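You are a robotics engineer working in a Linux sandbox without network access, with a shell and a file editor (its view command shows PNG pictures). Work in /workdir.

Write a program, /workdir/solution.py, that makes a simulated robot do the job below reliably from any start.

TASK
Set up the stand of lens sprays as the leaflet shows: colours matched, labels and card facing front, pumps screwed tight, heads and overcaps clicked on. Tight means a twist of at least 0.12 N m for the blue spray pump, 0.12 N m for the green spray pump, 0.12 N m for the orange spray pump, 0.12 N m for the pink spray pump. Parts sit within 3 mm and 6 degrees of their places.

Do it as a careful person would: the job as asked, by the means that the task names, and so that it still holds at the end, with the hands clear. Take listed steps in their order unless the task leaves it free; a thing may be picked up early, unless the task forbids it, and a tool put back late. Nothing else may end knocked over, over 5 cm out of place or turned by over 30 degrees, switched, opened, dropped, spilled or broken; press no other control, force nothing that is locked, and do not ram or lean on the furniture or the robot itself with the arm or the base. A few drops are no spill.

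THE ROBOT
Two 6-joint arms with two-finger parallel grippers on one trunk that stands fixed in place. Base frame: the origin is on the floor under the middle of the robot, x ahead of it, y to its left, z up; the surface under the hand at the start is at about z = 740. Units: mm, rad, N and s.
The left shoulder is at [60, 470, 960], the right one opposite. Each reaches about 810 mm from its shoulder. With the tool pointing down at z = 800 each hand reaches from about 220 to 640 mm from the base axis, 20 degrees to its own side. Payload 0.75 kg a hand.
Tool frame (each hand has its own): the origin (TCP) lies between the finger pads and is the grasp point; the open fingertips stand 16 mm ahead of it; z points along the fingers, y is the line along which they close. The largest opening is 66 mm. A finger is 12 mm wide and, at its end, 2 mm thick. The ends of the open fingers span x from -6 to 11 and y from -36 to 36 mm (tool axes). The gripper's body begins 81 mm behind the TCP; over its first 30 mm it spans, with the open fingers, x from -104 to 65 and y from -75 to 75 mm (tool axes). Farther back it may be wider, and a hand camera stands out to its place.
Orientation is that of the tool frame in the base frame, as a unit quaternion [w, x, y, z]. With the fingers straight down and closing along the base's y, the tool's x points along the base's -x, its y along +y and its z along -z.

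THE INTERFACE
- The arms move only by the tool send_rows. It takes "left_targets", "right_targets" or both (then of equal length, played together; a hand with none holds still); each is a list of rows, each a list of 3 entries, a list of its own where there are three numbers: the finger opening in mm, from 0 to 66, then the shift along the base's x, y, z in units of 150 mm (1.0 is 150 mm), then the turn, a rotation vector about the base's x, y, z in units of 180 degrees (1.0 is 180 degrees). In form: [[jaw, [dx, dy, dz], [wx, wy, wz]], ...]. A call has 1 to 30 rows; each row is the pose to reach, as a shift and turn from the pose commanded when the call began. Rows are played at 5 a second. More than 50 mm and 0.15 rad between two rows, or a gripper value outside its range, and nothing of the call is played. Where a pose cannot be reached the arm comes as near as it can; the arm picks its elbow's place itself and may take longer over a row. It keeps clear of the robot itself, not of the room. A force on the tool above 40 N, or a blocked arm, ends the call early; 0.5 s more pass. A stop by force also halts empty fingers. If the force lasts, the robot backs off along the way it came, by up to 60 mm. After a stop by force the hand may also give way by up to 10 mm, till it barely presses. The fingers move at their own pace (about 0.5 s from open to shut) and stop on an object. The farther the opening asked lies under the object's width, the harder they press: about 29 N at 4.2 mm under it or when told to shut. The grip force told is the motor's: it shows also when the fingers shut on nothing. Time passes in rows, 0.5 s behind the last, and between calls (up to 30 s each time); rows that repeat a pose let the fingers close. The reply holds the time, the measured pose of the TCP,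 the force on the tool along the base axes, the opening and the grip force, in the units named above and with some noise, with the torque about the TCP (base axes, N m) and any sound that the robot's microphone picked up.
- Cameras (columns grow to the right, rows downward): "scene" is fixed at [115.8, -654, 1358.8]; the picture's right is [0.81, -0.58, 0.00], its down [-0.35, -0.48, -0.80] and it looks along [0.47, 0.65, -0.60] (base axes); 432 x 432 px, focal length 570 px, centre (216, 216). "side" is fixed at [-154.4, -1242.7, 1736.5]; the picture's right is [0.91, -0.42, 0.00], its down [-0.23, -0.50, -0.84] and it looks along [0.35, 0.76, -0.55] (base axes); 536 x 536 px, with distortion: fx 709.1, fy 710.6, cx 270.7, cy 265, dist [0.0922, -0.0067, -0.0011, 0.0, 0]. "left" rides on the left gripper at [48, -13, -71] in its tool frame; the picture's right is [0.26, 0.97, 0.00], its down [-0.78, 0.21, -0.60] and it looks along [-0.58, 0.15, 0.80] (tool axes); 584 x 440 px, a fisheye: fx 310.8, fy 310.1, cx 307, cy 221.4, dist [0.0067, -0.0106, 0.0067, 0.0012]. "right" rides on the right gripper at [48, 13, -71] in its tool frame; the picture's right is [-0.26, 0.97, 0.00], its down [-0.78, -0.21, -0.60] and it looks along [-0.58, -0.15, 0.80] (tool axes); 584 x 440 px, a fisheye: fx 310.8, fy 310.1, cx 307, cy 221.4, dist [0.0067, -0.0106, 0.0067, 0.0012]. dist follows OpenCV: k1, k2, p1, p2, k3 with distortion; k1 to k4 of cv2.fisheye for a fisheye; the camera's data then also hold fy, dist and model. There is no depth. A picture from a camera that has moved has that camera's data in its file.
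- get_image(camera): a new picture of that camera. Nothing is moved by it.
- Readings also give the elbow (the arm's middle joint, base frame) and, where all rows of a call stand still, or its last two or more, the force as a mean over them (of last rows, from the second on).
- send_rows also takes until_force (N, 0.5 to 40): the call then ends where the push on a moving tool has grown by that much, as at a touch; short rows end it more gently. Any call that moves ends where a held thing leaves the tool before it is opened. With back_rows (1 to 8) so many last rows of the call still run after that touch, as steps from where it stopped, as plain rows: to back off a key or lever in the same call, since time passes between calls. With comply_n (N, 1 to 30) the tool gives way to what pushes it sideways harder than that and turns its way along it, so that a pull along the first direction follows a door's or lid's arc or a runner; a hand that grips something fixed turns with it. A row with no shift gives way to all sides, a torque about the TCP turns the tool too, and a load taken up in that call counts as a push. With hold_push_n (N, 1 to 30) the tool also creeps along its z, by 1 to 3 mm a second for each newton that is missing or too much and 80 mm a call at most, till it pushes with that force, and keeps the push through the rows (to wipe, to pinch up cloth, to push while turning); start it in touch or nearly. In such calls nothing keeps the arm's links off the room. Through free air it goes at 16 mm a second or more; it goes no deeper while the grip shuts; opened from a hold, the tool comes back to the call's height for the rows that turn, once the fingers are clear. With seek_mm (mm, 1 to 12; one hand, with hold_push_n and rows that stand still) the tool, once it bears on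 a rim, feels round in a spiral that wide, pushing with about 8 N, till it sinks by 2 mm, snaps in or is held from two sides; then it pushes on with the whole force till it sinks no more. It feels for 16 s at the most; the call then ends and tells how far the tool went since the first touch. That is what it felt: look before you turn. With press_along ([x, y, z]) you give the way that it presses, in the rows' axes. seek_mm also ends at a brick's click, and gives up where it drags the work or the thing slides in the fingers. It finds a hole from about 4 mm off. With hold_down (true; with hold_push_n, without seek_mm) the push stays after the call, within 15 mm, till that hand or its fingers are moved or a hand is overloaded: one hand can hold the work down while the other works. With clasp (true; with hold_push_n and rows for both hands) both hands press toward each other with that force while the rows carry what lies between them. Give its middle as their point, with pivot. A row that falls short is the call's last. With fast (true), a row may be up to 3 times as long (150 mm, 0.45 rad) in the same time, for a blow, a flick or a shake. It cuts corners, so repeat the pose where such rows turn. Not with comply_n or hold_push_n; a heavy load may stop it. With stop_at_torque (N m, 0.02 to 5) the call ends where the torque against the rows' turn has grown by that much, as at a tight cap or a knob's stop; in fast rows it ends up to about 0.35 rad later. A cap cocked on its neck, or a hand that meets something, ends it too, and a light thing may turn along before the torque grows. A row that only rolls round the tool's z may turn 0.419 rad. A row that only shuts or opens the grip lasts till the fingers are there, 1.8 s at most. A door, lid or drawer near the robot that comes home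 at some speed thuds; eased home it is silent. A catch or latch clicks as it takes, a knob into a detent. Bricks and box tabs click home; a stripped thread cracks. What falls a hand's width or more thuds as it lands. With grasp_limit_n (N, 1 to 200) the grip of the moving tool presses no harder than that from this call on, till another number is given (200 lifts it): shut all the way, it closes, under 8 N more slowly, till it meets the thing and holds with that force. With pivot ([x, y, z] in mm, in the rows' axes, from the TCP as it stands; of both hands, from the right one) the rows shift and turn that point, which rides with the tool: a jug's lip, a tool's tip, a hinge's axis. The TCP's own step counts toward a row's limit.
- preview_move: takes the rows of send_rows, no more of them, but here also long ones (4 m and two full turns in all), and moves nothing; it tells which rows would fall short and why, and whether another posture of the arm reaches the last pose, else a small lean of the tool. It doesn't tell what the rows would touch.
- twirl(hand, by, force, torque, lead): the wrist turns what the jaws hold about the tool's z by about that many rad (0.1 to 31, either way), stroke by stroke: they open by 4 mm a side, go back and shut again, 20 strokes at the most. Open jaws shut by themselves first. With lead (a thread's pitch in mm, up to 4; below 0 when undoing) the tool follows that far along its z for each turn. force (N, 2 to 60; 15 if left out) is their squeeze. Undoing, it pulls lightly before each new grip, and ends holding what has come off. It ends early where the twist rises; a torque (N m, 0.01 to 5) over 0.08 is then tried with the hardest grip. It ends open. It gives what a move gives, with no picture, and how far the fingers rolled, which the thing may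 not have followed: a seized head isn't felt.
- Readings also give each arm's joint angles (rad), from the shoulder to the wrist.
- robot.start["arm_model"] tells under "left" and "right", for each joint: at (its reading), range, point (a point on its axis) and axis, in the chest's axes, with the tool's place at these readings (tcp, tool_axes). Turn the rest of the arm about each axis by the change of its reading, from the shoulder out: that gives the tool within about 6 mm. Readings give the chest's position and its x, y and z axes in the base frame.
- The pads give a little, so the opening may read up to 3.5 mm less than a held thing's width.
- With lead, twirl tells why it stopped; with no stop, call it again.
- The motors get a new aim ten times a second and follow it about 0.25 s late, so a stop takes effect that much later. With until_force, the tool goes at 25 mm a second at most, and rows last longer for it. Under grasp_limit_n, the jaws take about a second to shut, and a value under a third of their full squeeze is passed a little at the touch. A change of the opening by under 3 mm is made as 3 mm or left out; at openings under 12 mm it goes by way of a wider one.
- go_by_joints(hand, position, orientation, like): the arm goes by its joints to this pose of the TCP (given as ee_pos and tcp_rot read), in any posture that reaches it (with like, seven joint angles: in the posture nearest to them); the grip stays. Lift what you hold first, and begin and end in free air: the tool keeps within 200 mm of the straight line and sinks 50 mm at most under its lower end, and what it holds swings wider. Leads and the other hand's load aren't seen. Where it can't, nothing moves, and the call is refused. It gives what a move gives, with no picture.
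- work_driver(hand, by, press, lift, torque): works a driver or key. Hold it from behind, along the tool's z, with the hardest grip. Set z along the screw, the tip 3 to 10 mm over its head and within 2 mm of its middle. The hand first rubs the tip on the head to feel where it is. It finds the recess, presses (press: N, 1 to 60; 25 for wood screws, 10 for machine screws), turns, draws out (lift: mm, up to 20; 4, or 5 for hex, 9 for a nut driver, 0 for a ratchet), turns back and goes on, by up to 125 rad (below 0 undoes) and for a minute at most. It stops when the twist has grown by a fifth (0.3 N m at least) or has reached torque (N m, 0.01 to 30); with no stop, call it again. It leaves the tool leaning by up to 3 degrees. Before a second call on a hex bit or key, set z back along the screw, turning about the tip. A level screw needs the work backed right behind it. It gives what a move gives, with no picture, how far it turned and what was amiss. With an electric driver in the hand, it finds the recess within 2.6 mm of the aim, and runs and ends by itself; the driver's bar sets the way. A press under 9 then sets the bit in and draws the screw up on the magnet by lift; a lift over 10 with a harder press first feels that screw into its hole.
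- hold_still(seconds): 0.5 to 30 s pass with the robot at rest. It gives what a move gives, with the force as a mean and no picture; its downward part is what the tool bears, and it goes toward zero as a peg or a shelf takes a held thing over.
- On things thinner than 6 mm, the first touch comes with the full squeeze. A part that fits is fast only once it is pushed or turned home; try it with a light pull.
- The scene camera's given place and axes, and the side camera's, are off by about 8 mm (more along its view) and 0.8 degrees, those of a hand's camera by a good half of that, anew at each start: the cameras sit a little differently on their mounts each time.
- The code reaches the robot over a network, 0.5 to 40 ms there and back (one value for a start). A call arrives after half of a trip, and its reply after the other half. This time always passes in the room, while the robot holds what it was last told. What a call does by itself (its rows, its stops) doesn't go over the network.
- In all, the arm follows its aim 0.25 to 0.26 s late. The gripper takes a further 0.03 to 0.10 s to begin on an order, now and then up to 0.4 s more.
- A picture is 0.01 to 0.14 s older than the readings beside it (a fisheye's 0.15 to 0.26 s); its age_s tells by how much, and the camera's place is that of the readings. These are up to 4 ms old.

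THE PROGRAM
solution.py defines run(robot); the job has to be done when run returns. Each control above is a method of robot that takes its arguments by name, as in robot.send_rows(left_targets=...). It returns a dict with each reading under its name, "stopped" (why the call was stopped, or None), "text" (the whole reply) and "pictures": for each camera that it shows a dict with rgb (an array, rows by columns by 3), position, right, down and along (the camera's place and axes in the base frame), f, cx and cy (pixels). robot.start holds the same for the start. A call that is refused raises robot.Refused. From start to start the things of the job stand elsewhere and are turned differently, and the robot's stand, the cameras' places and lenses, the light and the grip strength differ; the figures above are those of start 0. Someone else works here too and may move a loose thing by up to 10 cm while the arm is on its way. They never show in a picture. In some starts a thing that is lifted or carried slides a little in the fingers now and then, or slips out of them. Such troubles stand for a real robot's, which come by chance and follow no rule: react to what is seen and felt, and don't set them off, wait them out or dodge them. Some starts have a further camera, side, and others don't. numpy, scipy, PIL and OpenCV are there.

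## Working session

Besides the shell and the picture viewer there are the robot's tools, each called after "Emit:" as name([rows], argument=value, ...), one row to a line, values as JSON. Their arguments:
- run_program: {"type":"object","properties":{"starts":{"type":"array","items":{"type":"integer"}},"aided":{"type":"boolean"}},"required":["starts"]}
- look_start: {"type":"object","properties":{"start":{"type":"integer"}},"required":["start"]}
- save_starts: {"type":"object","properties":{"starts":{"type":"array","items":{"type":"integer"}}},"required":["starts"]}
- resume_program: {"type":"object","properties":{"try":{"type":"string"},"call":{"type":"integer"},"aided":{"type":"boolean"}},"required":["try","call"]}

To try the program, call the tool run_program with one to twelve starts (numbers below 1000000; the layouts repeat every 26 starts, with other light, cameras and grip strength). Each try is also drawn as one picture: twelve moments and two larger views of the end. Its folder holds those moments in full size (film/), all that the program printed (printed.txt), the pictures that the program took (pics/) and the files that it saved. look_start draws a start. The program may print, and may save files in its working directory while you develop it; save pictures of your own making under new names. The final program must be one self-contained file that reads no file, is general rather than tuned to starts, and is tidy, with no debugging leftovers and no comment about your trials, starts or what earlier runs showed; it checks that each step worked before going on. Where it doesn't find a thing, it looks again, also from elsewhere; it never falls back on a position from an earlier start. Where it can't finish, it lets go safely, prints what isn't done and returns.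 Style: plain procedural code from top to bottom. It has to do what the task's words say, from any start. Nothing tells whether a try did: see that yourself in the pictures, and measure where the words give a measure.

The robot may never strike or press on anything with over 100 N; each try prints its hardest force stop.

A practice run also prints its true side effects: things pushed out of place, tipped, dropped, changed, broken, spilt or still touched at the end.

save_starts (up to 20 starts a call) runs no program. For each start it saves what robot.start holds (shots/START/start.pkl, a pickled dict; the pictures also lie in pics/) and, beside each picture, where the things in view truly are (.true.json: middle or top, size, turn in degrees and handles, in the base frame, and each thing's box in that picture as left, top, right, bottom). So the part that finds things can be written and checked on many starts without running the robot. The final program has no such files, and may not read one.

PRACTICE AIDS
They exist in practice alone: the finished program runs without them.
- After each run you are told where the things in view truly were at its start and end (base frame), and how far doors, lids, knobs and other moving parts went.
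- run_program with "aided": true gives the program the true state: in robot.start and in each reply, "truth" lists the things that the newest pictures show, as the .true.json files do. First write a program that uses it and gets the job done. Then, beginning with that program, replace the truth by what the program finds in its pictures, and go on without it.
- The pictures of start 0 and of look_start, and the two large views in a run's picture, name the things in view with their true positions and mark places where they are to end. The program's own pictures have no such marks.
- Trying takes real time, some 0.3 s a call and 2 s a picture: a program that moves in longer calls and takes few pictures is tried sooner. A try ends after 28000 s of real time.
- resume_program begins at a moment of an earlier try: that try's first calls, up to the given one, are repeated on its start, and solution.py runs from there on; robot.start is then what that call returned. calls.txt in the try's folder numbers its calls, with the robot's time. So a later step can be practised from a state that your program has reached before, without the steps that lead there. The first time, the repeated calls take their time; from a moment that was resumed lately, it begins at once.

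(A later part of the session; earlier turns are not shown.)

View /tmp/m.png

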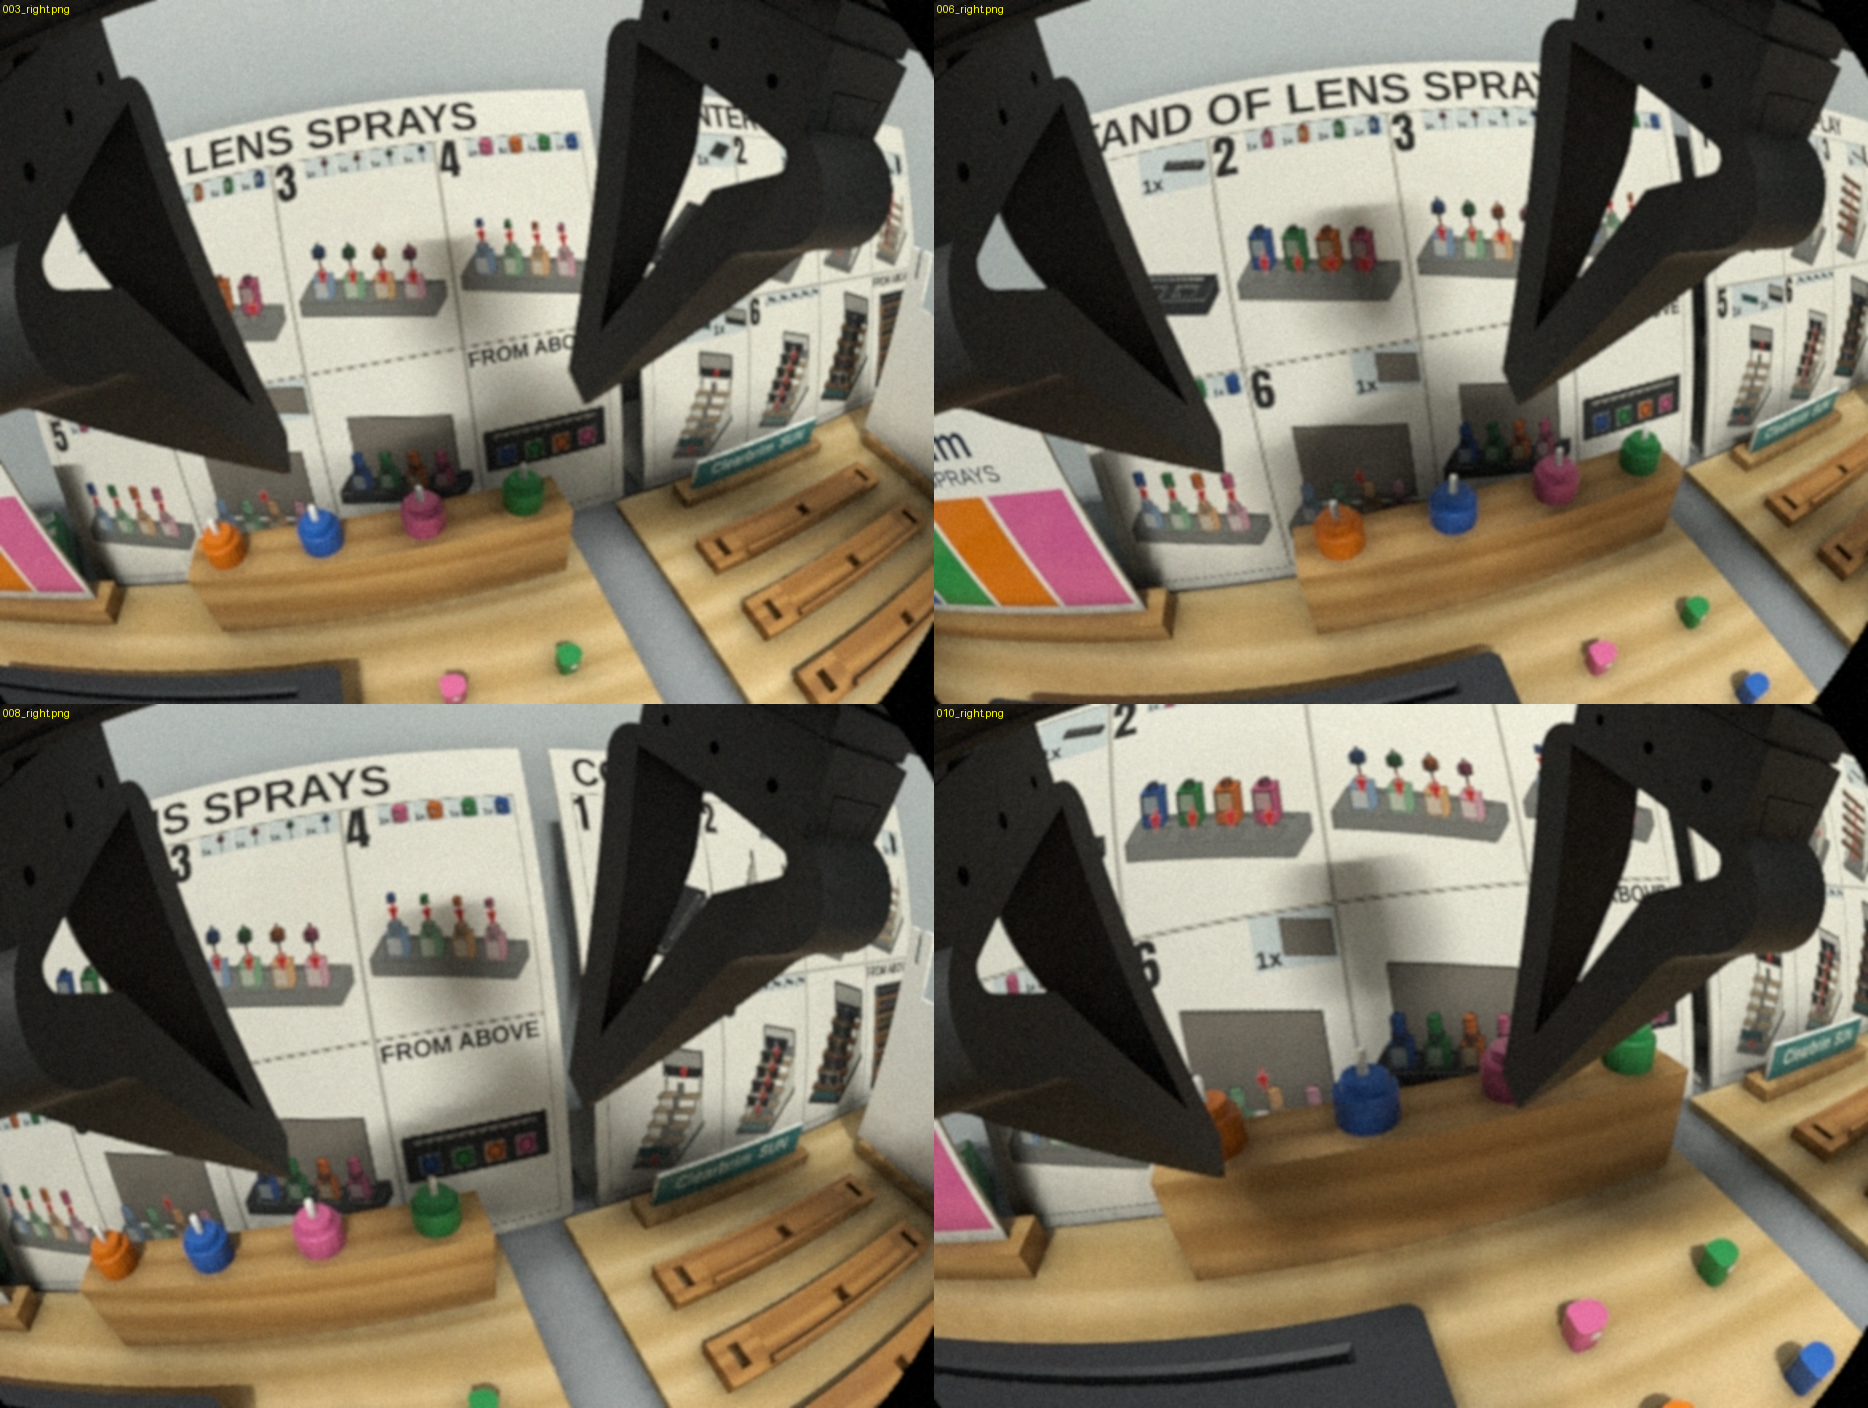

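View /tmp/m2.png

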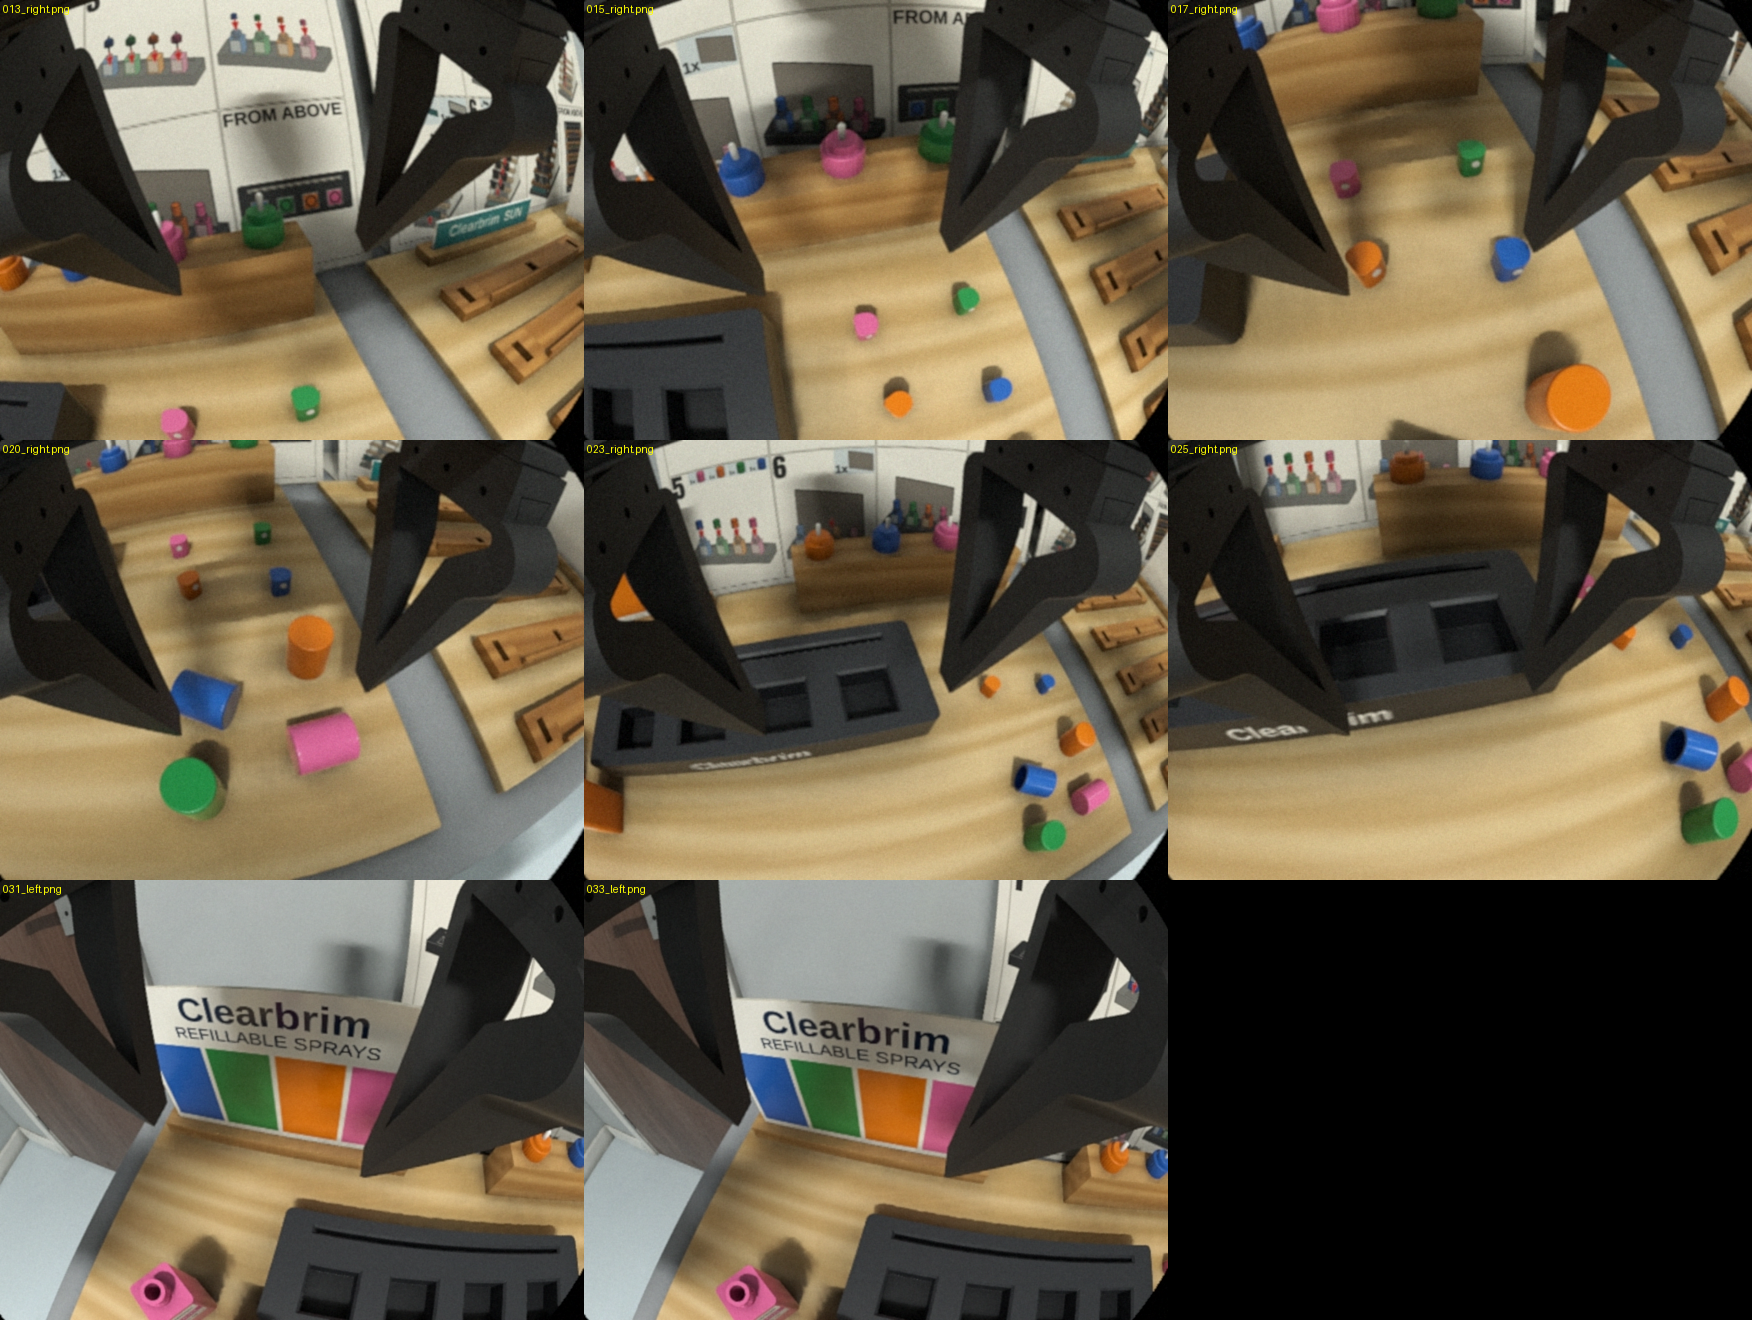

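```bash
cd /workdir; mkdir -p dev; cat > dev/k.py <<'E'
import numpy as np, pickle, time
from scipy.spatial.transform import Rotation as Rot
SIGN={'left':-1.,'right':1.}
L1,L2,L3,BEND=305.85,300.0,199.7,0.196
TOOL0=np.array([[0,0,1.],[0,1,0],[-1,0,0]])
def rx(a): c,s=np.cos(a),np.sin(a); return np.array([[1,0,0],[0,c,-s],[0,s,c]])
def ry(a): c,s=np.cos(a),np.sin(a); return np.array([[c,0,s],[0,1,0],[-s,0,c]])
def rz(a): c,s=np.cos(a),np.sin(a); return np.array([[c,-s,0],[s,c,0],[0,0,1]])
def shoulder(h): return np.array([60,-470*SIGN[h],960.])
def fk(h,q,jac=False):
    s=SIGN[h]; S=shoulder(h); R0=rz(s*q[0])
    E=S+R0@ry(q[1]+BEND)@[0,0,L1]
    R2=R0@ry(q[1]+q[2]-np.pi/2); W=E+R2[:,0]*L2
    R3=R2@rx(s*q[3]); R4=R3@ry(q[4]); R5=R4@rx(s*q[5]); p=W+R5[:,0]*L3
    if not jac: return p,R5@TOOL0
    ax=[s*R0[:,2],R0[:,1],R0[:,1],s*R2[:,0],R3[:,1],s*R5[:,0]]; pt=[S,S,E,W,W,W]
    J=np.array([np.r_[np.cross(a,p-o),a] for a,o in zip(ax,pt)]).T
    return p,R5@TOOL0,J
def ik(h,p,R):
    s=SIGN[h]; W=p-R[:,2]*L3-shoulder(h); r=np.hypot(W[0],W[1]); d=np.linalg.norm(W)
    if d>L1+L2: return None
    q0=np.arctan2(W[1],W[0]); e=np.arccos((d*d-L1*L1-L2*L2)/(2*L1*L2))
    q1=np.arctan2(r,W[2])-np.arctan2(L2*np.sin(e),L1+L2*np.cos(e))-BEND; q2=e+BEND
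    M=(rz(q0)@ry(q1+q2-np.pi/2)).T@R@TOOL0.T
    q4=np.arccos(np.clip(M[0,0],-1,1)); q3=np.arctan2(M[1,0],-M[2,0]); q5=np.arctan2(M[0,1],M[0,2])
    return np.array([s*q0,q1,q2,s*q3,q4,s*q5])
def ori(az,pitch,roll=0):
    return rz(np.radians(az))@ry(np.radians(pitch))@rx(np.radians(roll))@TOOL0
def qmat(q): return Rot.from_quat(np.roll(q,-1)).as_matrix()
def joints(r,h): return np.array(r[h+'_joint angles'])[[0,1,3,4,5,6]]
E
cat > dev/e1.py <<'E'
def run(robot):
    rng=np.random.default_rng(1); log=[]
    cmd={h:(np.array(robot.start[h+'_ee_pos']),qmat(robot.start[h+'_tcp_rot'])) for h in('left','right')}
    def go(h,p,R,jaw=66,hold=3,tag=''):
        p0,R0=cmd[h]; p=np.array(p,float)
        w=Rot.from_matrix(R@R0.T).as_rotvec()
        n=int(max(np.linalg.norm(p-p0)/35,np.linalg.norm(w)/0.13,0))+1
        rows=[[jaw,list((p-p0)*(i+1)/n/150),list(w*(i+1)/n/np.pi)] for i in range(n)]
        rows+= [rows[-1]]*hold
        r=robot.send_rows(**{h+'_targets':rows})
        if 'reach' in r['text'] or r['stopped']: print(h,p,r['text'])
        cmd[h]=(p,R); log.append(dict(h=h,cmd=(p,R),r=r,tag=tag,t=time.time()))
    def pic(h):
        r=robot.get_image(camera=h); log[-1]['pic']=r['pictures'][h]; log[-1]['truth']=r.get('truth')
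    off=np.array([t['centre'] for t in robot.start['truth'] if 'card' in t['name']][0])-[640,180,835]
    for h in('left','right'):
        o='left' if h=='right' else 'right'
        go(o,[300,-400*SIGN[o],1020],ori(0,90))
        n=0
        while n<30:
            p=np.array([rng.uniform(280,500)+off[0],rng.uniform(-300,200),rng.uniform(900,1020)])
            az=np.degrees(np.arctan2(-80-p[1]+off[1],640-p[0]+off[0]))+rng.uniform(-25,25)
            R=ori(az,rng.uniform(50,100),rng.uniform(-25,25))
            ok=True
            p0,R0=cmd[h]; w=Rot.from_matrix(R@R0.T).as_rotvec()
            for t in np.linspace(0.1,1,10):
                q=ik(h,p0+(p-p0)*t,Rot.from_rotvec(w*t).as_matrix()@R0)
                if q is None or q[2]<0.5 or q[4]<0.4 or q[4]>2.1 or abs(q[3])>1.5 or abs(q[5])>2.8: ok=False
            if not ok: continue
            go(h,p,R,tag='big'); pic(h); n+=1
        p=np.array([470,-60*SIGN[h],930.]);R=ori(30*SIGN[h],55)
        go(h,p,R,tag='big')
        q=ik(h,p,R)
        for j in range(6):
            for k in [1,2,3,4,5,6,7,8,6,4,2,0,-2,-4,-3,-2,-1,0,1,2,0]:
                qq=q.copy(); qq[j]+=k*(0.004 if j<3 else 0.008)
                go(h,*fk(h,qq),hold=1,tag=f'j{j}')
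    pickle.dump((robot.start,log),open('log.pkl','wb'))
E
cat dev/k.py dev/e1.py > solution.py
```

```text
(no output)
```

Emit:
run_program(starts=[0,2,14,24], aided=true)

```text
start 0: the program ran to its end; ended at 392 s after 376 calls; force stops 0; side effects: none; picture: runs/004_start0/film.png
truly, at the start (base frame, mm): blue atomiser bottle middle [335.0, 100.0, 786.0], turned 75.0 degrees; green atomiser bottle middle [710.0, 153.0, 757.0], turned -60.0 degrees; orange atomiser bottle middle [447.0, 158.0, 786.0], turned -91.0 degrees; pink atomiser bottle middle [473.0, 212.0, 786.0], turned -32.0 degrees; header card middle [640.0, 180.0, 835.0], turned -90.0 degrees; blue spray pump middle [638.0, -115.0, 795.0], turned -90.0 degrees; blue spray head middle [493.0, -235.0, 756.0], turned -90.0 degrees; blue overcap middle [416.0, -180.0, 760.0], turned -122.0 degrees; green spray pump middle [638.0, -235.0, 795.0], turned -90.0 degrees; green spray head middle [553.0, -235.0, 756.0], turned -90.0 degrees; green overcap middle [373.0, -170.0, 762.0], turned -90.0 degrees; orange spray pump middle [638.0, -55.0, 795.0], turned -90.0 degrees; orange spray head middle [504.0, -177.0, 756.0], turned -59.0 degrees; orange overcap middle [433.0, -235.0, 762.0], turned -90.0 degrees; pink spray pump middle [638.0, -175.0, 795.0], turned -90.0 degrees; pink spray head middle [553.0, -170.0, 756.0], turned -90.0 degrees
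truly, at the end (base frame, mm): blue atomiser bottle middle [335.0, 100.0, 786.0], turned 75.0 degrees; green atomiser bottle middle [710.0, 153.0, 757.0], turned -60.0 degrees; orange atomiser bottle middle [447.0, 158.0, 786.0], turned -91.0 degrees; pink atomiser bottle middle [473.0, 212.0, 786.0], turned -32.0 degrees; header card middle [640.0, 180.0, 835.0], turned -90.0 degrees; blue spray pump middle [638.0, -115.0, 795.0], turned -90.0 degrees; blue spray head middle [493.0, -235.0, 756.0], turned -90.0 degrees; blue overcap middle [416.0, -180.0, 760.0], turned -122.0 degrees; green spray pump middle [638.0, -235.0, 795.0], turned -90.0 degrees; green spray head middle [553.0, -235.0, 756.0], turned -90.0 degrees; green overcap middle [373.0, -170.0, 762.0], turned -90.0 degrees; orange spray pump middle [638.0, -55.0, 795.0], turned -90.0 degrees; orange spray head middle [504.0, -177.0, 756.0], turned -59.0 degrees; orange overcap middle [433.0, -235.0, 762.0], turned -90.0 degrees; pink spray pump middle [638.0, -175.0, 795.0], turned -90.0 degrees; pink spray head middle [553.0, -170.0, 756.0], turned -90.0 degrees

start 2: the program ran to its end; ended at 386 s after 376 calls; force stops 0; side effects: none; picture: runs/004_start2/film.png
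truly, at the start (base frame, mm): blue atomiser bottle middle [365.0, 283.0, 786.0], turned 0.0 degrees; green atomiser bottle middle [292.0, 37.0, 786.0], turned -28.0 degrees; orange atomiser bottle middle [311.0, 121.0, 786.0], turned 6.0 degrees; pink atomiser bottle middle [482.0, 304.0, 786.0], turned 22.0 degrees; header card middle [590.0, 180.0, 835.0], turned -90.0 degrees; blue spray pump middle [588.0, -115.0, 795.0], turned -90.0 degrees; blue spray head middle [443.0, -235.0, 756.0], turned -90.0 degrees; blue overcap middle [383.0, -170.0, 762.0], turned -90.0 degrees; green spray pump middle [588.0, -235.0, 795.0], turned -90.0 degrees; green spray head middle [503.0, -235.0, 756.0], turned -90.0 degrees; green overcap middle [337.0, -186.0, 760.0], turned 117.0 degrees; orange spray pump middle [588.0, -55.0, 795.0], turned -90.0 degrees; orange spray head middle [458.0, -179.0, 756.0], turned 2.0 degrees; orange overcap middle [383.0, -235.0, 762.0], turned -90.0 degrees; pink spray pump middle [588.0, -175.0, 795.0], turned -90.0 degrees; pink spray head middle [503.0, -170.0, 756.0], turned -90.0 degrees
truly, at the end (base frame, mm): blue atomiser bottle middle [365.0, 283.0, 786.0], turned 0.0 degrees; green atomiser bottle middle [292.0, 37.0, 786.0], turned -28.0 degrees; orange atomiser bottle middle [311.0, 121.0, 786.0], turned 6.0 degrees; pink atomiser bottle middle [482.0, 304.0, 786.0], turned 22.0 degrees; header card middle [590.0, 180.0, 835.0], turned -90.0 degrees; blue spray pump middle [588.0, -115.0, 795.0], turned -90.0 degrees; blue spray head middle [443.0, -235.0, 756.0], turned -90.0 degrees; blue overcap middle [383.0, -170.0, 762.0], turned -90.0 degrees; green spray pump middle [588.0, -235.0, 795.0], turned -90.0 degrees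; green spray head middle [503.0, -235.0, 756.0], turned -90.0 degrees; green overcap middle [337.0, -186.0, 760.0], turned 117.0 degrees; orange spray pump middle [588.0, -55.0, 795.0], turned -90.0 degrees; orange spray head middle [458.0, -179.0, 756.0], turned 2.0 degrees; orange overcap middle [383.0, -235.0, 762.0], turned -90.0 degrees; pink spray pump middle [588.0, -175.0, 795.0], turned -90.0 degrees; pink spray head middle [503.0, -170.0, 756.0], turned -90.0 degrees

start 14: the program ran to its end; ended at 384 s after 376 calls; force stops 0; side effects: none; picture: runs/004_start14/film.png
truly, at the start (base frame, mm): blue atomiser bottle middle [462.0, 157.0, 786.0], turned 57.0 degrees; green atomiser bottle middle [600.0, 256.0, 786.0], turned 157.0 degrees; orange atomiser bottle middle [551.0, 188.0, 786.0], turned 159.0 degrees; pink atomiser bottle middle [402.0, 26.0, 786.0], turned -95.0 degrees; header card middle [690.0, 130.0, 835.0], turned -90.0 degrees; blue spray pump middle [688.0, -165.0, 795.0], turned -90.0 degrees; blue spray head middle [551.0, -275.0, 756.0], turned -91.0 degrees; blue overcap middle [483.0, -220.0, 762.0], turned -90.0 degrees; green spray pump middle [688.0, -285.0, 795.0], turned -90.0 degrees; green spray head middle [618.0, -265.0, 756.0], turned -144.0 degrees; green overcap middle [423.0, -220.0, 762.0], turned -90.0 degrees; orange spray pump middle [688.0, -105.0, 795.0], turned -90.0 degrees; orange spray head middle [556.0, -209.0, 756.0], turned -135.0 degrees; orange overcap middle [483.0, -285.0, 762.0], turned -90.0 degrees; pink spray pump middle [688.0, -225.0, 795.0], turned -90.0 degrees; pink spray head middle [603.0, -220.0, 756.0], turned -90.0 degrees
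truly, at the end (base frame, mm): blue atomiser bottle middle [462.0, 157.0, 786.0], turned 57.0 degrees; green atomiser bottle middle [600.0, 256.0, 786.0], turned 157.0 degrees; orange atomiser bottle middle [551.0, 188.0, 786.0], turned 159.0 degrees; pink atomiser bottle middle [402.0, 26.0, 786.0], turned -95.0 degrees; header card middle [690.0, 130.0, 835.0], turned -90.0 degrees; blue spray pump middle [688.0, -165.0, 795.0], turned -90.0 degrees; blue spray head middle [551.0, -275.0, 756.0], turned -91.0 degrees; blue overcap middle [483.0, -220.0, 762.0], turned -90.0 degrees; green spray pump middle [688.0, -285.0, 795.0], turned -90.0 degrees; green spray head middle [618.0, -265.0, 756.0], turned -144.0 degrees; green overcap middle [423.0, -220.0, 762.0], turned -90.0 degrees; orange spray pump middle [688.0, -105.0, 795.0], turned -90.0 degrees; orange spray head middle [556.0, -209.0, 756.0], turned -135.0 degrees; orange overcap middle [483.0, -285.0, 762.0], turned -90.0 degrees; pink spray pump middle [688.0, -225.0, 795.0], turned -90.0 degrees; pink spray head middle [603.0, -220.0, 756.0], turned -90.0 degrees

start 24: the program ran to its end; ended at 396 s after 376 calls; force stops 0; side effects: none; picture: runs/004_start24/film.png
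truly, at the start (base frame, mm): blue atomiser bottle middle [354.0, 252.0, 786.0], turned -36.0 degrees; green atomiser bottle middle [491.0, 230.0, 786.0], turned 44.0 degrees; orange atomiser bottle middle [445.0, 306.0, 786.0], turned 35.0 degrees; pink atomiser bottle middle [441.0, 21.0, 786.0], turned -28.0 degrees; header card middle [640.0, 180.0, 835.0], turned -90.0 degrees; blue spray pump middle [638.0, -115.0, 795.0], turned -90.0 degrees; blue spray head middle [493.0, -235.0, 756.0], turned -90.0 degrees; blue overcap middle [450.0, -186.0, 760.0], turned 153.0 degrees; green spray pump middle [638.0, -235.0, 795.0], turned -90.0 degrees; green spray head middle [553.0, -235.0, 756.0], turned -90.0 degrees; green overcap middle [373.0, -170.0, 762.0], turned -90.0 degrees; orange spray pump middle [638.0, -55.0, 795.0], turned -90.0 degrees; orange spray head middle [493.0, -170.0, 756.0], turned -90.0 degrees; orange overcap middle [433.0, -235.0, 762.0], turned -90.0 degrees; pink spray pump middle [638.0, -175.0, 795.0], turned -90.0 degrees; pink spray head middle [553.0, -170.0, 756.0], turned -90.0 degrees
truly, at the end (base frame, mm): blue atomiser bottle middle [354.0, 252.0, 786.0], turned -36.0 degrees; green atomiser bottle middle [491.0, 230.0, 786.0], turned 44.0 degrees; orange atomiser bottle middle [445.0, 306.0, 786.0], turned 35.0 degrees; pink atomiser bottle middle [441.0, 21.0, 786.0], turned -28.0 degrees; header card middle [640.0, 180.0, 835.0], turned -90.0 degrees; blue spray pump middle [638.0, -115.0, 795.0], turned -90.0 degrees; blue spray head middle [493.0, -235.0, 756.0], turned -90.0 degrees; blue overcap middle [450.0, -186.0, 760.0], turned 153.0 degrees; green spray pump middle [638.0, -235.0, 795.0], turned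 -90.0 degrees; green spray head middle [553.0, -235.0, 756.0], turned -90.0 degrees; green overcap middle [373.0, -170.0, 762.0], turned -90.0 degrees; orange spray pump middle [638.0, -55.0, 795.0], turned -90.0 degrees; orange spray head middle [493.0, -170.0, 756.0], turned -90.0 degrees; orange overcap middle [433.0, -235.0, 762.0], turned -90.0 degrees; pink spray pump middle [638.0, -175.0, 795.0], turned -90.0 degrees; pink spray head middle [553.0, -170.0, 756.0], turned -90.0 degrees
```

```bash
ls /workdir/runs/*/log.pkl
```

```text
/workdir/runs/004_start0/log.pkl
/workdir/runs/004_start14/log.pkl
/workdir/runs/004_start2/log.pkl
/workdir/runs/004_start24/log.pkl
```

```bash
cd /workdir; cat > /tmp/a1.py <<'E'
import sys; sys.path.insert(0,'/workdir/dev')
from k import *
np.set_printoptions(precision=2,suppress=True,linewidth=170)
for s in (0,2):
  st,log=pickle.load(open(f'runs/004_start{s}/log.pkl','rb'))
  print('real time',log[-1]['t']-log[0]['t'], log[30]['t']-log[0]['t'])
  for h in('left','right'):
    E=[];D=[];T=[]
    for l in log:
        if l['h']!=h or l['tag']!='big': continue
        r=l['r']; q=joints(r,h); p,R,J=fk(h,q,True)
        pm=np.array(r[h+'_ee_pos']);Rm=qmat(r[h+'_tcp_rot'])
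        E.append(np.r_[pm-p,np.degrees(Rot.from_matrix(Rm@R.T).as_rotvec())])
        qc=ik(h,*l['cmd']); D.append((q-qc)*1000)
        T.append(J.T@np.r_[np.array(r[h+'_mean force'])/1000,r[h+'_ft_torque']])
    E=np.array(E);D=np.array(D);T=np.array(T)
    print(h,'fk err',E.mean(0),E.std(0))
    if s==0 and h=='right':
        for d,t in list(zip(D,T))[:14]: print(d,t)
    print('D',D.mean(0),D.std(0),'T',T.mean(0),T.std(0))
    for j in range(6):
        L=[l for l in log if l['h']==h and l['tag']==f'j{j}']
        if s==0 and h=='right' or s==2 and h=='left': print(j,np.array([(joints(l['r'],h)-ik(h,*l['cmd']))[j]*1000 for l in L]).round(0).astype(int))
E
python3 /tmp/a1.py
```

```text
real time 281.0914387702942 63.36786150932312
left fk err [ 0.04 -0.06  0.   -0.03 -0.03  0.03] [0.21 0.28 0.41 0.06 0.05 0.05]
D [ -3.91   2.96   5.43  13.06   1.24 -13.47] [ 5.89 11.91 11.97 14.35 11.89 13.49] T [-0.05  0.64  0.54  0.01  0.41  0.  ] [0.51 0.51 2.52 0.14 1.89 0.04]
right fk err [-0.03  0.06 -0.01  0.03 -0.04 -0.03] [0.25 0.25 0.34 0.07 0.06 0.06]
[ -1.72 -12.14  30.79  -8.25 -13.98  -0.89] [-1.04  0.84  2.92  0.24  2.12 -0.03]
[-6.29  2.51  1.67 -6.17  4.26  5.98] [ 0.13  0.02 -2.02 -0.14 -1.01  0.03]
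[ -8.16  -9.47  28.34   0.79 -16.28   3.97] [ 0.19  1.12  2.76 -0.06  2.14  0.03]
[ -5.7    4.78   0.78  19.88   3.22 -22.9 ] [ 0.26  0.22 -2.17 -0.12 -1.24 -0.01]
[ 3.19 -9.9  21.33 -5.35 -7.26 -3.05] [-0.14  0.59  2.6  -0.03  1.47 -0.01]
[  4.21 -11.26   1.28  -2.27  11.62  -3.58] [-0.04 -0.66  0.16  0.04  0.59  0.02]
[  3.64  -1.28  -6.7    7.11  18.   -12.06] [ 0.51  0.1  -1.91 -0.18 -0.84  0.06]
[ -6.37 -10.83   8.92  13.83   8.07 -10.65] [ 0.19  0.43  2.28  0.03  1.17 -0.02]
[ 5.88 -9.27 23.   -2.8  -9.98 -2.16] [-0.5   1.35  3.09  0.16  2.59 -0.06]
[ -8.16  24.16  -1.25  16.27   2.08 -10.05] [ 0.19 -0.26 -3.32 -0.07 -2.5  -0.05]
[ -3.47  -3.     6.61   5.63  -3.58 -13.53] [ 0.17 -1.33 -1.75 -0.13 -0.66 -0.01]
[-13.3   11.82 -16.6   23.01  25.79 -25.92] [-0.14 -0.04 -2.05  0.2  -1.39 -0.01]
[ -6.12 -11.12  11.14   3.35  -3.54  -5.86] [-0.12  0.62  2.49  0.09  1.14  0.05]
[  6.38 -14.97  28.63  -2.68  -7.36   3.06] [-1.18  0.16  2.15  0.43  1.51  0.04]
D [-0.06  0.02 10.99  0.87 -1.07 -1.64] [ 5.88 12.61 13.45 10.97  9.76  9.53] T [-0.04  0.47  0.58  0.02  0.36  0.  ] [0.38 0.68 2.35 0.14 1.55 0.04]
0 [-7 -5 -6 -6 -5 -6 -6 -5  1 -3  0 -3 -3  1 -3 -5 -5 -6 -7 -9 -3]
1 [-11 -10 -14 -11 -11 -12 -11 -11  -3   5  13  21  25  23  19  15  11   7   3   1   7]
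2 [10  9  9 10 13 14 15 11 14 22 23 24 17 25 21 17 13 12  8  8 14]
3 [10 17 13  1  5 -1  9  2 13 20 12 12 23 16 10  9 17 11 10  2 16]
4 [-10 -13 -21 -10 -11 -12 -14 -15   1  -6  -4   2 -10  -8 -18 -23 -15 -16 -19 -13 -11]
5 [-16 -18 -14 -12 -20 -14  -8 -16  -7  -6  -8 -15 -13 -12 -20 -23 -22 -20 -19 -17 -13]
real time 274.0448091030121 61.83036017417908
left fk err [ 0.01 -0.02 -0.08 -0.02 -0.03  0.03] [0.26 0.26 0.31 0.07 0.06 0.06]
D [-1.59 -0.75  9.81 10.49  0.   -9.08] [ 4.1  11.68 12.42 13.3  11.3  13.4 ] T [-0.07  0.65  0.8   0.03  0.61 -0.  ] [0.5  0.49 2.52 0.16 1.77 0.04]
0 [-12  -9  -9  -8  -7  -7  -6 -10  -2  -3  -2  -3  -1  -2  -6 -10  -9  -9  -8  -9  -3]
1 [ 13   9   5   1  -3  -7  -9 -11  -3   5  13  19  20  21  15  11   7   3  -1  -5   3]
2 [ 6  2  9  8  4 11  7 11 19 19 22 16 22 14 10  8  4  7  5  8 12]
3 [22 17 28 26 25 22 24 20 31 38 26 33 39 30 22 23 17 26 17 24 31]
4 [ -8 -11 -14  -6  -9 -12 -16  -5   6  -1   5   5  -3   2  -8  -9  -8  -7  -1  -9   0]
5 [-23 -31 -26 -26 -34 -33 -34 -30 -22 -20 -29 -23 -32 -30 -19 -27 -22 -30 -28 -24 -29]
right fk err [ 0.09 -0.03  0.01  0.   -0.03 -0.04] [0.24 0.3  0.29 0.07 0.06 0.07]
D [ 0.24 -2.43 10.72 -0.55 -2.01 -1.19] [ 5.25 12.24 12.47 10.89  9.91  9.83] T [0.01 0.37 0.43 0.01 0.25 0.  ] [0.4  0.47 2.12 0.14 1.49 0.03]
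```

```bash
cd /workdir; cat > /tmp/a1.py <<'E'
import sys; sys.path.insert(0,'/workdir/dev')
from k import *
np.set_printoptions(precision=1,suppress=True,linewidth=170)
st,log=pickle.load(open(f'runs/004_start0/log.pkl','rb'))
h='right'
L=[l for l in log if l['h']==h and l['tag'] in('j0','j1')]
q0=ik(h,*L[0]['cmd']);p0=L[0]['cmd'][0]
for l in L:
    r=l['r']; q=joints(r,h)
    print(((ik(h,*l['cmd'])-q0)*1000).round().astype(int)[:2],((q-q0)*1000).round().astype(int), l['cmd'][0]-p0, np.array(r[h+'_ee_pos'])-p0, np.array(r[h+'_wrist_force']), r['clock'])
E
python3 /tmp/a1.py
```

```text
[0 0] [ -7 -12  30   7 -12  -4] [0. 0. 0.] [-2.6 -5.4 -3.4] [-4.4 -5.8  1.6] 276.1
[4 0] [ -1  -7  19  16  -7 -11] [-1.6  1.6  0. ] [-4.4 -1.8 -3.4] [-6.7 -7.4 -1.2] 277.1
[8 0] [  2  -7  19   9 -14 -11] [-3.3  3.3  0. ] [-4.1 -0.3 -2.4] [ 0.7 -0.2  1.9] 278.0
[12  0] [  6  -7  19  11 -14 -11] [-5.   4.9  0. ] [-5.8  1.5 -2.7] [-1.7 -1.4  0.5] 278.9
[16  0] [ 11  -7  19  11 -12  -9] [-6.6  6.5  0. ] [-8.3  3.5 -2.7] [-4.  -5.2  0. ] 279.9
[20  0] [ 14  -7  19  16 -12 -15] [-8.3  8.1  0. ] [-10.2   5.1  -2.9] [-5.1 -4.8 -0.2] 280.8
[24  0] [ 18  -7  19  16 -12 -13] [-10.    9.7   0. ] [-11.8   6.7  -2.8] [-1.  -1.1 -0.4] 281.7
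[28  0] [ 23  -7  19   9 -11  -9] [-11.7  11.3   0. ] [-13.1   8.1  -2.7] [-0.1 -0.4  1.1] 282.6
[20  0] [ 21  -7  19  14  -9 -11] [-8.3  8.1  0. ] [-12.9   7.1  -3.1] [-4.4 -5.6 -0.4] 283.6
[12  0] [  9  -7  19  18 -11 -16] [-5.   4.9  0. ] [-8.2  3.  -3.1] [0.  0.  1.5] 284.5
[4 0] [  4  -7  19  11  -9 -15] [-1.6  1.6  0. ] [-5.9  0.2 -2.9] [-2.8 -4.1 -0.8] 285.4
[-4  0] [ -7  -7  19  12  -7 -15] [ 1.6 -1.6  0. ] [-1.6 -4.3 -3.2] [-6.  -6.7 -1.4] 286.3
[-12   0] [-15  -7  19  16  -7 -15] [ 4.9 -4.9  0. ] [ 1.7 -7.8 -3.3] [-1.5 -1.8  1.9] 287.2
[-20   0] [-19  -7  19   9  -7  -9] [ 8.2 -8.2  0. ] [ 4.3 -9.8 -3. ] [-6.7 -6.7 -0.2] 288.2
[-16   0] [-19  -7  19   9  -7  -6] [ 6.5 -6.6  0. ] [ 4.3 -9.7 -3. ] [-4.4 -4.7  0.9] 289.1
[-12   0] [-17  -7  19   9  -7  -4] [ 4.9 -4.9  0. ] [ 3.7 -9.  -2.7] [-3.2 -3.9  1.5] 290.0
[-8  0] [-13  -7  16   9  -7  -8] [ 3.3 -3.3  0. ] [ 1.7 -6.6 -2.5] [-0.9 -2.6  1.2] 290.9
[-4  0] [-10  -7  16  14  -9 -15] [ 1.6 -1.6  0. ] [ 0.7 -5.  -2.4] [-4.2 -4.3  0.6] 291.9
[0 0] [ -7  -7  16  14  -7 -13] [0. 0. 0.] [-1.2 -3.5 -2.4] [-4.  -4.9 -0.3] 292.8
[4 0] [ -5  -7  16  19  -7 -20] [-1.6  1.6  0. ] [-2.4 -2.6 -2.7] [-3.3 -4.7 -0.3] 293.7
[-4  0] [ -7  -7  16  14 -12 -20] [ 1.6 -1.6  0. ] [-1.  -2.7 -2. ] [-2.2 -2.   1.1] 294.6
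[-4  4] [ -7  -7  16  14 -11 -16] [ 1.6 -1.7 -2.3] [-1.  -3.  -2.1] [ 0.4 -0.2  2.7] 295.6
[-4  8] [ -7  -2  16  18 -14 -20] [ 1.5 -1.8 -4.6] [-0.9 -2.5 -4.2] [-3.8 -2.9  1. ] 296.5
[-4 12] [ -7  -2  17  16 -16 -20] [ 1.4 -1.9 -6.9] [-1.1 -2.7 -5.2] [0.4 2.4 3.2] 297.4
[-4 16] [ -7   5  17  14 -16 -13] [ 1.3 -2.1 -9.3] [-0.9 -3.  -8.8] [-2.7 -3.3  1.4] 298.4
[-4 20] [ -7   9  17  16 -16 -13] [  1.2  -2.2 -11.6] [ -1.2  -3.1 -10.9] [-2.6 -3.7  0.6] 299.3
[-4 24] [ -7  12  17   9 -16 -11] [  1.1  -2.3 -13.9] [ -0.3  -3.7 -12.9] [-0.4 -2.3  1.9] 300.2
[-4 28] [ -7  17  17  11 -16 -13] [  0.9  -2.4 -16.2] [ -0.9  -3.7 -15.9] [-2.  -1.2  2.5] 301.1
[-4 32] [ -7  21  17  12 -16 -13] [  0.8  -2.6 -18.5] [ -1.1  -3.9 -17.7] [-1.6 -2.5  2.2] 302.1
[-4 24] [ -7  21  17  16 -14 -18] [  1.1  -2.3 -13.9] [ -1.7  -3.8 -17.8] [-0.6 -0.5 -0.3] 303.0
[-4 16] [ -7  21  17  14 -11 -20] [ 1.3 -2.1 -9.3] [ -1.6  -4.5 -18.1] [-2.  -1.6 -2.4] 303.9
[-4  8] [-7 21 17  9 -9 -9] [ 1.5 -1.8 -4.6] [ -1.1  -5.  -18. ] [ 3.9  4.1 -1.7] 304.8
[-4  0] [ -7  21  16  14  -7 -11] [ 1.6 -1.6  0. ] [ -1.4  -4.2 -17.5] [-0.5 -1.  -5.1] 305.8
[-4 -8] [ -7  17  14  12  -4 -13] [ 1.8 -1.5  4.6] [ -1.4  -4.4 -15.3] [ 2.2  1.4 -5.1] 306.7
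[ -4 -16] [ -7   7  14  11  -5 -11] [ 1.9 -1.3  9.3] [-0.6 -4.  -9.4] [ 3.8  3.7 -3.5] 307.6
[ -4 -12] [-7  7 12  9 -9 -9] [ 1.9 -1.4  6.9] [-0.2 -3.5 -9. ] [ 4.8  6.9 -2.7] 308.5
[-4 -8] [ -7   7  12  14  -4 -13] [ 1.8 -1.5  4.6] [-0.9 -4.  -9.6] [ 1.8  2.5 -2.6] 309.6
[-4 -4] [ -7   7  12   9 -12  -9] [ 1.7 -1.6  2.3] [ 0.1 -3.  -9. ] [5.1 7.2 0.7] 310.5
[-4  0] [ -7   7  14  16  -9 -15] [ 1.6 -1.6  0. ] [-1.  -3.1 -9.6] [-1.3 -0.6 -1.8] 311.4
[-4  4] [ -7   7  14  16  -9 -15] [ 1.6 -1.7 -2.3] [-1.  -3.1 -9.6] [1.6 2.8 0.3] 312.3
[-4  8] [ -7   9  14  11 -12 -15] [ 1.5 -1.8 -4.6] [-0.2 -3.  -9. ] [-0.1  0.4 -0.6] 313.3
[-4  0] [ -7   7  14  18  -9 -20] [ 1.6 -1.6  0. ] [-1.1 -3.1 -9.8] [-0.5 -1.2 -2.8] 314.2
```

```bash
cd /workdir; cat > dev/sfm.py <<'E'
import sys; sys.path.insert(0,'/workdir/dev')
from k import *
import cv2
from scipy.optimize import least_squares
from scipy.sparse import lil_matrix
np.set_printoptions(precision=2,suppress=True,linewidth=170)
def camR(c):
    R=np.array([c['right'],c['down'],c['along']]).T; u,_,v=np.linalg.svd(R); return u@v
def rays(c,uv):
    x=(uv[:,0]-c['cx'])/c['f']; y=(uv[:,1]-c['cy'])/c['fy']; td=np.hypot(x,y)+1e-12; t=td.copy(); k=c['dist']
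    for _ in range(5): t=td/(1+k[0]*t**2+k[1]*t**4+k[2]*t**6+k[3]*t**8)
    return np.c_[np.sin(t)*x/td,np.sin(t)*y/td,np.cos(t)]
def proj(c,P):
    r=np.hypot(P[...,0],P[...,1])+1e-12; t=np.arctan2(r,P[...,2]); k=c['dist']
    td=t*(1+k[0]*t**2+k[1]*t**4+k[2]*t**6+k[3]*t**8)
    return np.stack([c['cx']+c['f']*td*P[...,0]/r,c['cy']+c['fy']*td*P[...,1]/r],-1)
def tracks(L):
    sift=cv2.SIFT_create(contrastThreshold=0.02); F=[]
    masks={}
    for h in('left','right'):
        G=np.array([cv2.cvtColor(l['pic']['rgb'],cv2.COLOR_RGB2GRAY) for l in L if l['h']==h])
        if len(G): masks[h]=cv2.erode((np.percentile(G,85,axis=0)>75).astype(np.uint8),np.ones((15,15)))
    for l in L:
        g=cv2.cvtColor(l['pic']['rgb'],cv2.COLOR_RGB2GRAY)
        kp,d=sift.detectAndCompute(g,masks[l['h']]); uv=np.array([k.pt for k in kp])-0.25
        d=np.sqrt(d/d.sum(1,keepdims=True)).astype(np.float32)
        F.append((uv,d,rays(l['pic'],uv)))
    par={}
    def find(a):
        while par.setdefault(a,a)!=a: a=par[a]
        return a
    for i in range(len(L)):
        for j in range(i):
            S=F[i][1]@F[j][1].T; b=S.argmax(1); s=np.sort(S,1); d1=np.sqrt(np.maximum(2-2*s[:,-1],0)); d2=np.sqrt(2-2*s[:,-2])
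            a=np.nonzero((d1<0.75*d2)&(S.argmax(0)[b]==np.arange(len(b))))[0]; b=b[a]
            if len(a)<20: continue
            ra,rb=F[i][2][a],F[j][2][b]; ok=(ra[:,2]>.4)&(rb[:,2]>.4); a,b,ra,rb=a[ok],b[ok],ra[ok],rb[ok]
            if len(a)<20: continue
            E,m=cv2.findEssentialMat(ra[:,:2]/ra[:,2:],rb[:,:2]/rb[:,2:],np.eye(3),cv2.RANSAC,0.999,0.004)
            if m is None or m.sum()<18: continue
            for x,y in zip(a[m[:,0]>0],b[m[:,0]>0]): par[find((i,x))]=find((j,y))
    T={}
    for k in list(par): T.setdefault(find(k),[]).append(k)
    T=[t for t in T.values() if len(t)>=4 and len({i for i,_ in t})==len(t)]
    return [[(i,F[i][2][x]) for i,x in t] for t in T]
def tri(C,D):
    A=np.eye(3)-D[:,:,None]*D[:,None,:]
    return np.linalg.solve(A.sum(0)+1e-9*np.eye(3),np.einsum('nij,nj->i',A,C))
def ba(L,T):
    C0=np.array([l['pic']['position'] for l in L]);R0=np.array([camR(l['pic']) for l in L]); n=len(L)
    C,R=C0.copy(),R0.copy()
    X=np.array([tri(C[[i for i,_ in t]],np.array([R[i]@r for i,r in t])) for t in T])
    ci=np.array([i for t in T for i,_ in t]);pi=np.array([k for k,t in enumerate(T) for _ in t]);r=np.array([x for t in T for _,x in t])
    import scipy.sparse as sp, scipy.sparse.linalg as spl
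    for it in range(40):
        sig=max(0.05*0.8**it,0.002)
        d=X[pi]-C[ci]; dist=np.linalg.norm(d,axis=1); u=d/dist[:,None]; o=np.einsum('nij,nj->ni',R[ci],r)
        e=u-o; en=np.linalg.norm(e,axis=1); w=1/np.sqrt(1+(en/sig)**2)/0.002
        A=(np.eye(3)-u[:,:,None]*u[:,None,:])/dist[:,None,None]
        K=np.zeros((len(o),3,3));K[:,0,1]=-o[:,2];K[:,0,2]=o[:,1];K[:,1,2]=-o[:,0];K-=K.transpose(0,2,1)
        V=np.concatenate([-A,K,A],2)*w[:,None,None]
        cols=np.c_[ci[:,None]*6+np.arange(6),6*n+pi[:,None]*3+np.arange(3)]
        J=sp.csr_matrix((V.ravel(),(np.repeat(np.arange(len(o)*3),9),np.repeat(cols,3,0).ravel())),shape=(len(o)*3,6*n+3*len(X)))
        pw=np.r_[np.tile([1/20]*3+[1/0.1]*3,n),np.zeros(3*len(X))]**2
        pe=np.r_[np.c_[C-C0,Rot.from_matrix(R@R0.transpose(0,2,1)).as_rotvec()].ravel(),np.zeros(3*len(X))]
        H=(J.T@J+sp.diags(pw+1e-4)).tocsc(); dx=-spl.spsolve(H,J.T@(e*w[:,None]).ravel()+pw*pe)
        dc=dx[:6*n].reshape(n,6); C+=dc[:,:3]; R=Rot.from_rotvec(dc[:,3:]).as_matrix()@R; X+=dx[6*n:].reshape(-1,3)
    print('tracks',len(T),'obs',len(en),'median px',np.median(en)*310,'inl',(en<0.005).mean())
    return C,R,X,np.bincount(ci[en<0.005],minlength=n)
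if __name__=='__main__':
  for s in sys.argv[1:]:
    st,log=pickle.load(open(f'{s}/log.pkl','rb'))
    L=[l for l in log if 'pic' in l]
    T=tracks(L); C,R,X,cnt=ba(L,T); print(cnt)
    pickle.dump((C,R,X,cnt),open(f'{s}/sfm.pkl','wb'))
E
time python3 dev/sfm.py runs/004_start{0,2,14,24}
```

```text
tracks 1771 obs 14832 median px 0.28782774415269075 inl 0.8817421790722761
[211 259 190 291 224 336  95 215 252 280 288 225 268 183 240 218 263 282  73 224 268 388 213 231  97 318 213 130 230  86 258 202 202 221 189 199 182 244 188 224 287 116
 220 349  85 262 152 324 282 183 174  87 197 165 244 250 164 169 274 194]
tracks 1866 obs 15666 median px 0.2766652817096077 inl 0.875845780671518
[181 214 185 272 196 306 160 217 221 222 287 250 204 273 230 205 107 227 271  64 260 115  72 207 273 368 187 263 128 344 291 119 280 343 211 317 297 200 164 316 241 216
 241 229 258 111 202 250 262 215 309 124 263 362  96 277 177 309 295 237]
tracks 1735 obs 14296 median px 0.28523252333048343 inl 0.882694459988808
[196 224 215 239 219 308 146 173 260 297 192 275 260 208 229 226 256 215 263 261 373 184 156 300 223 124 211 168  90 223 221 197 235 222 190 232 194 196 122 198 262 113
 250 124 285 302 241 161  78 194 139 245 201 157 259 153 230  91 191 222]
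tracks 1816 obs 14744 median px 0.28700765638301867 inl 0.8781877373846989
[198 206 182 186 207 260 100 181 214 291 223 199 275 198 211 200 190 227  90 190 240 323 189 170  92 226 183 120 208 102 257 239 181 233 268 238 183 245 236 233 313 132
 306 381 131 286 154 383 362 169 208 113 225 166 301 296 151 157 313 207]
real	6m53.222s
user	8m59.455s
sys	0m10.400s
```

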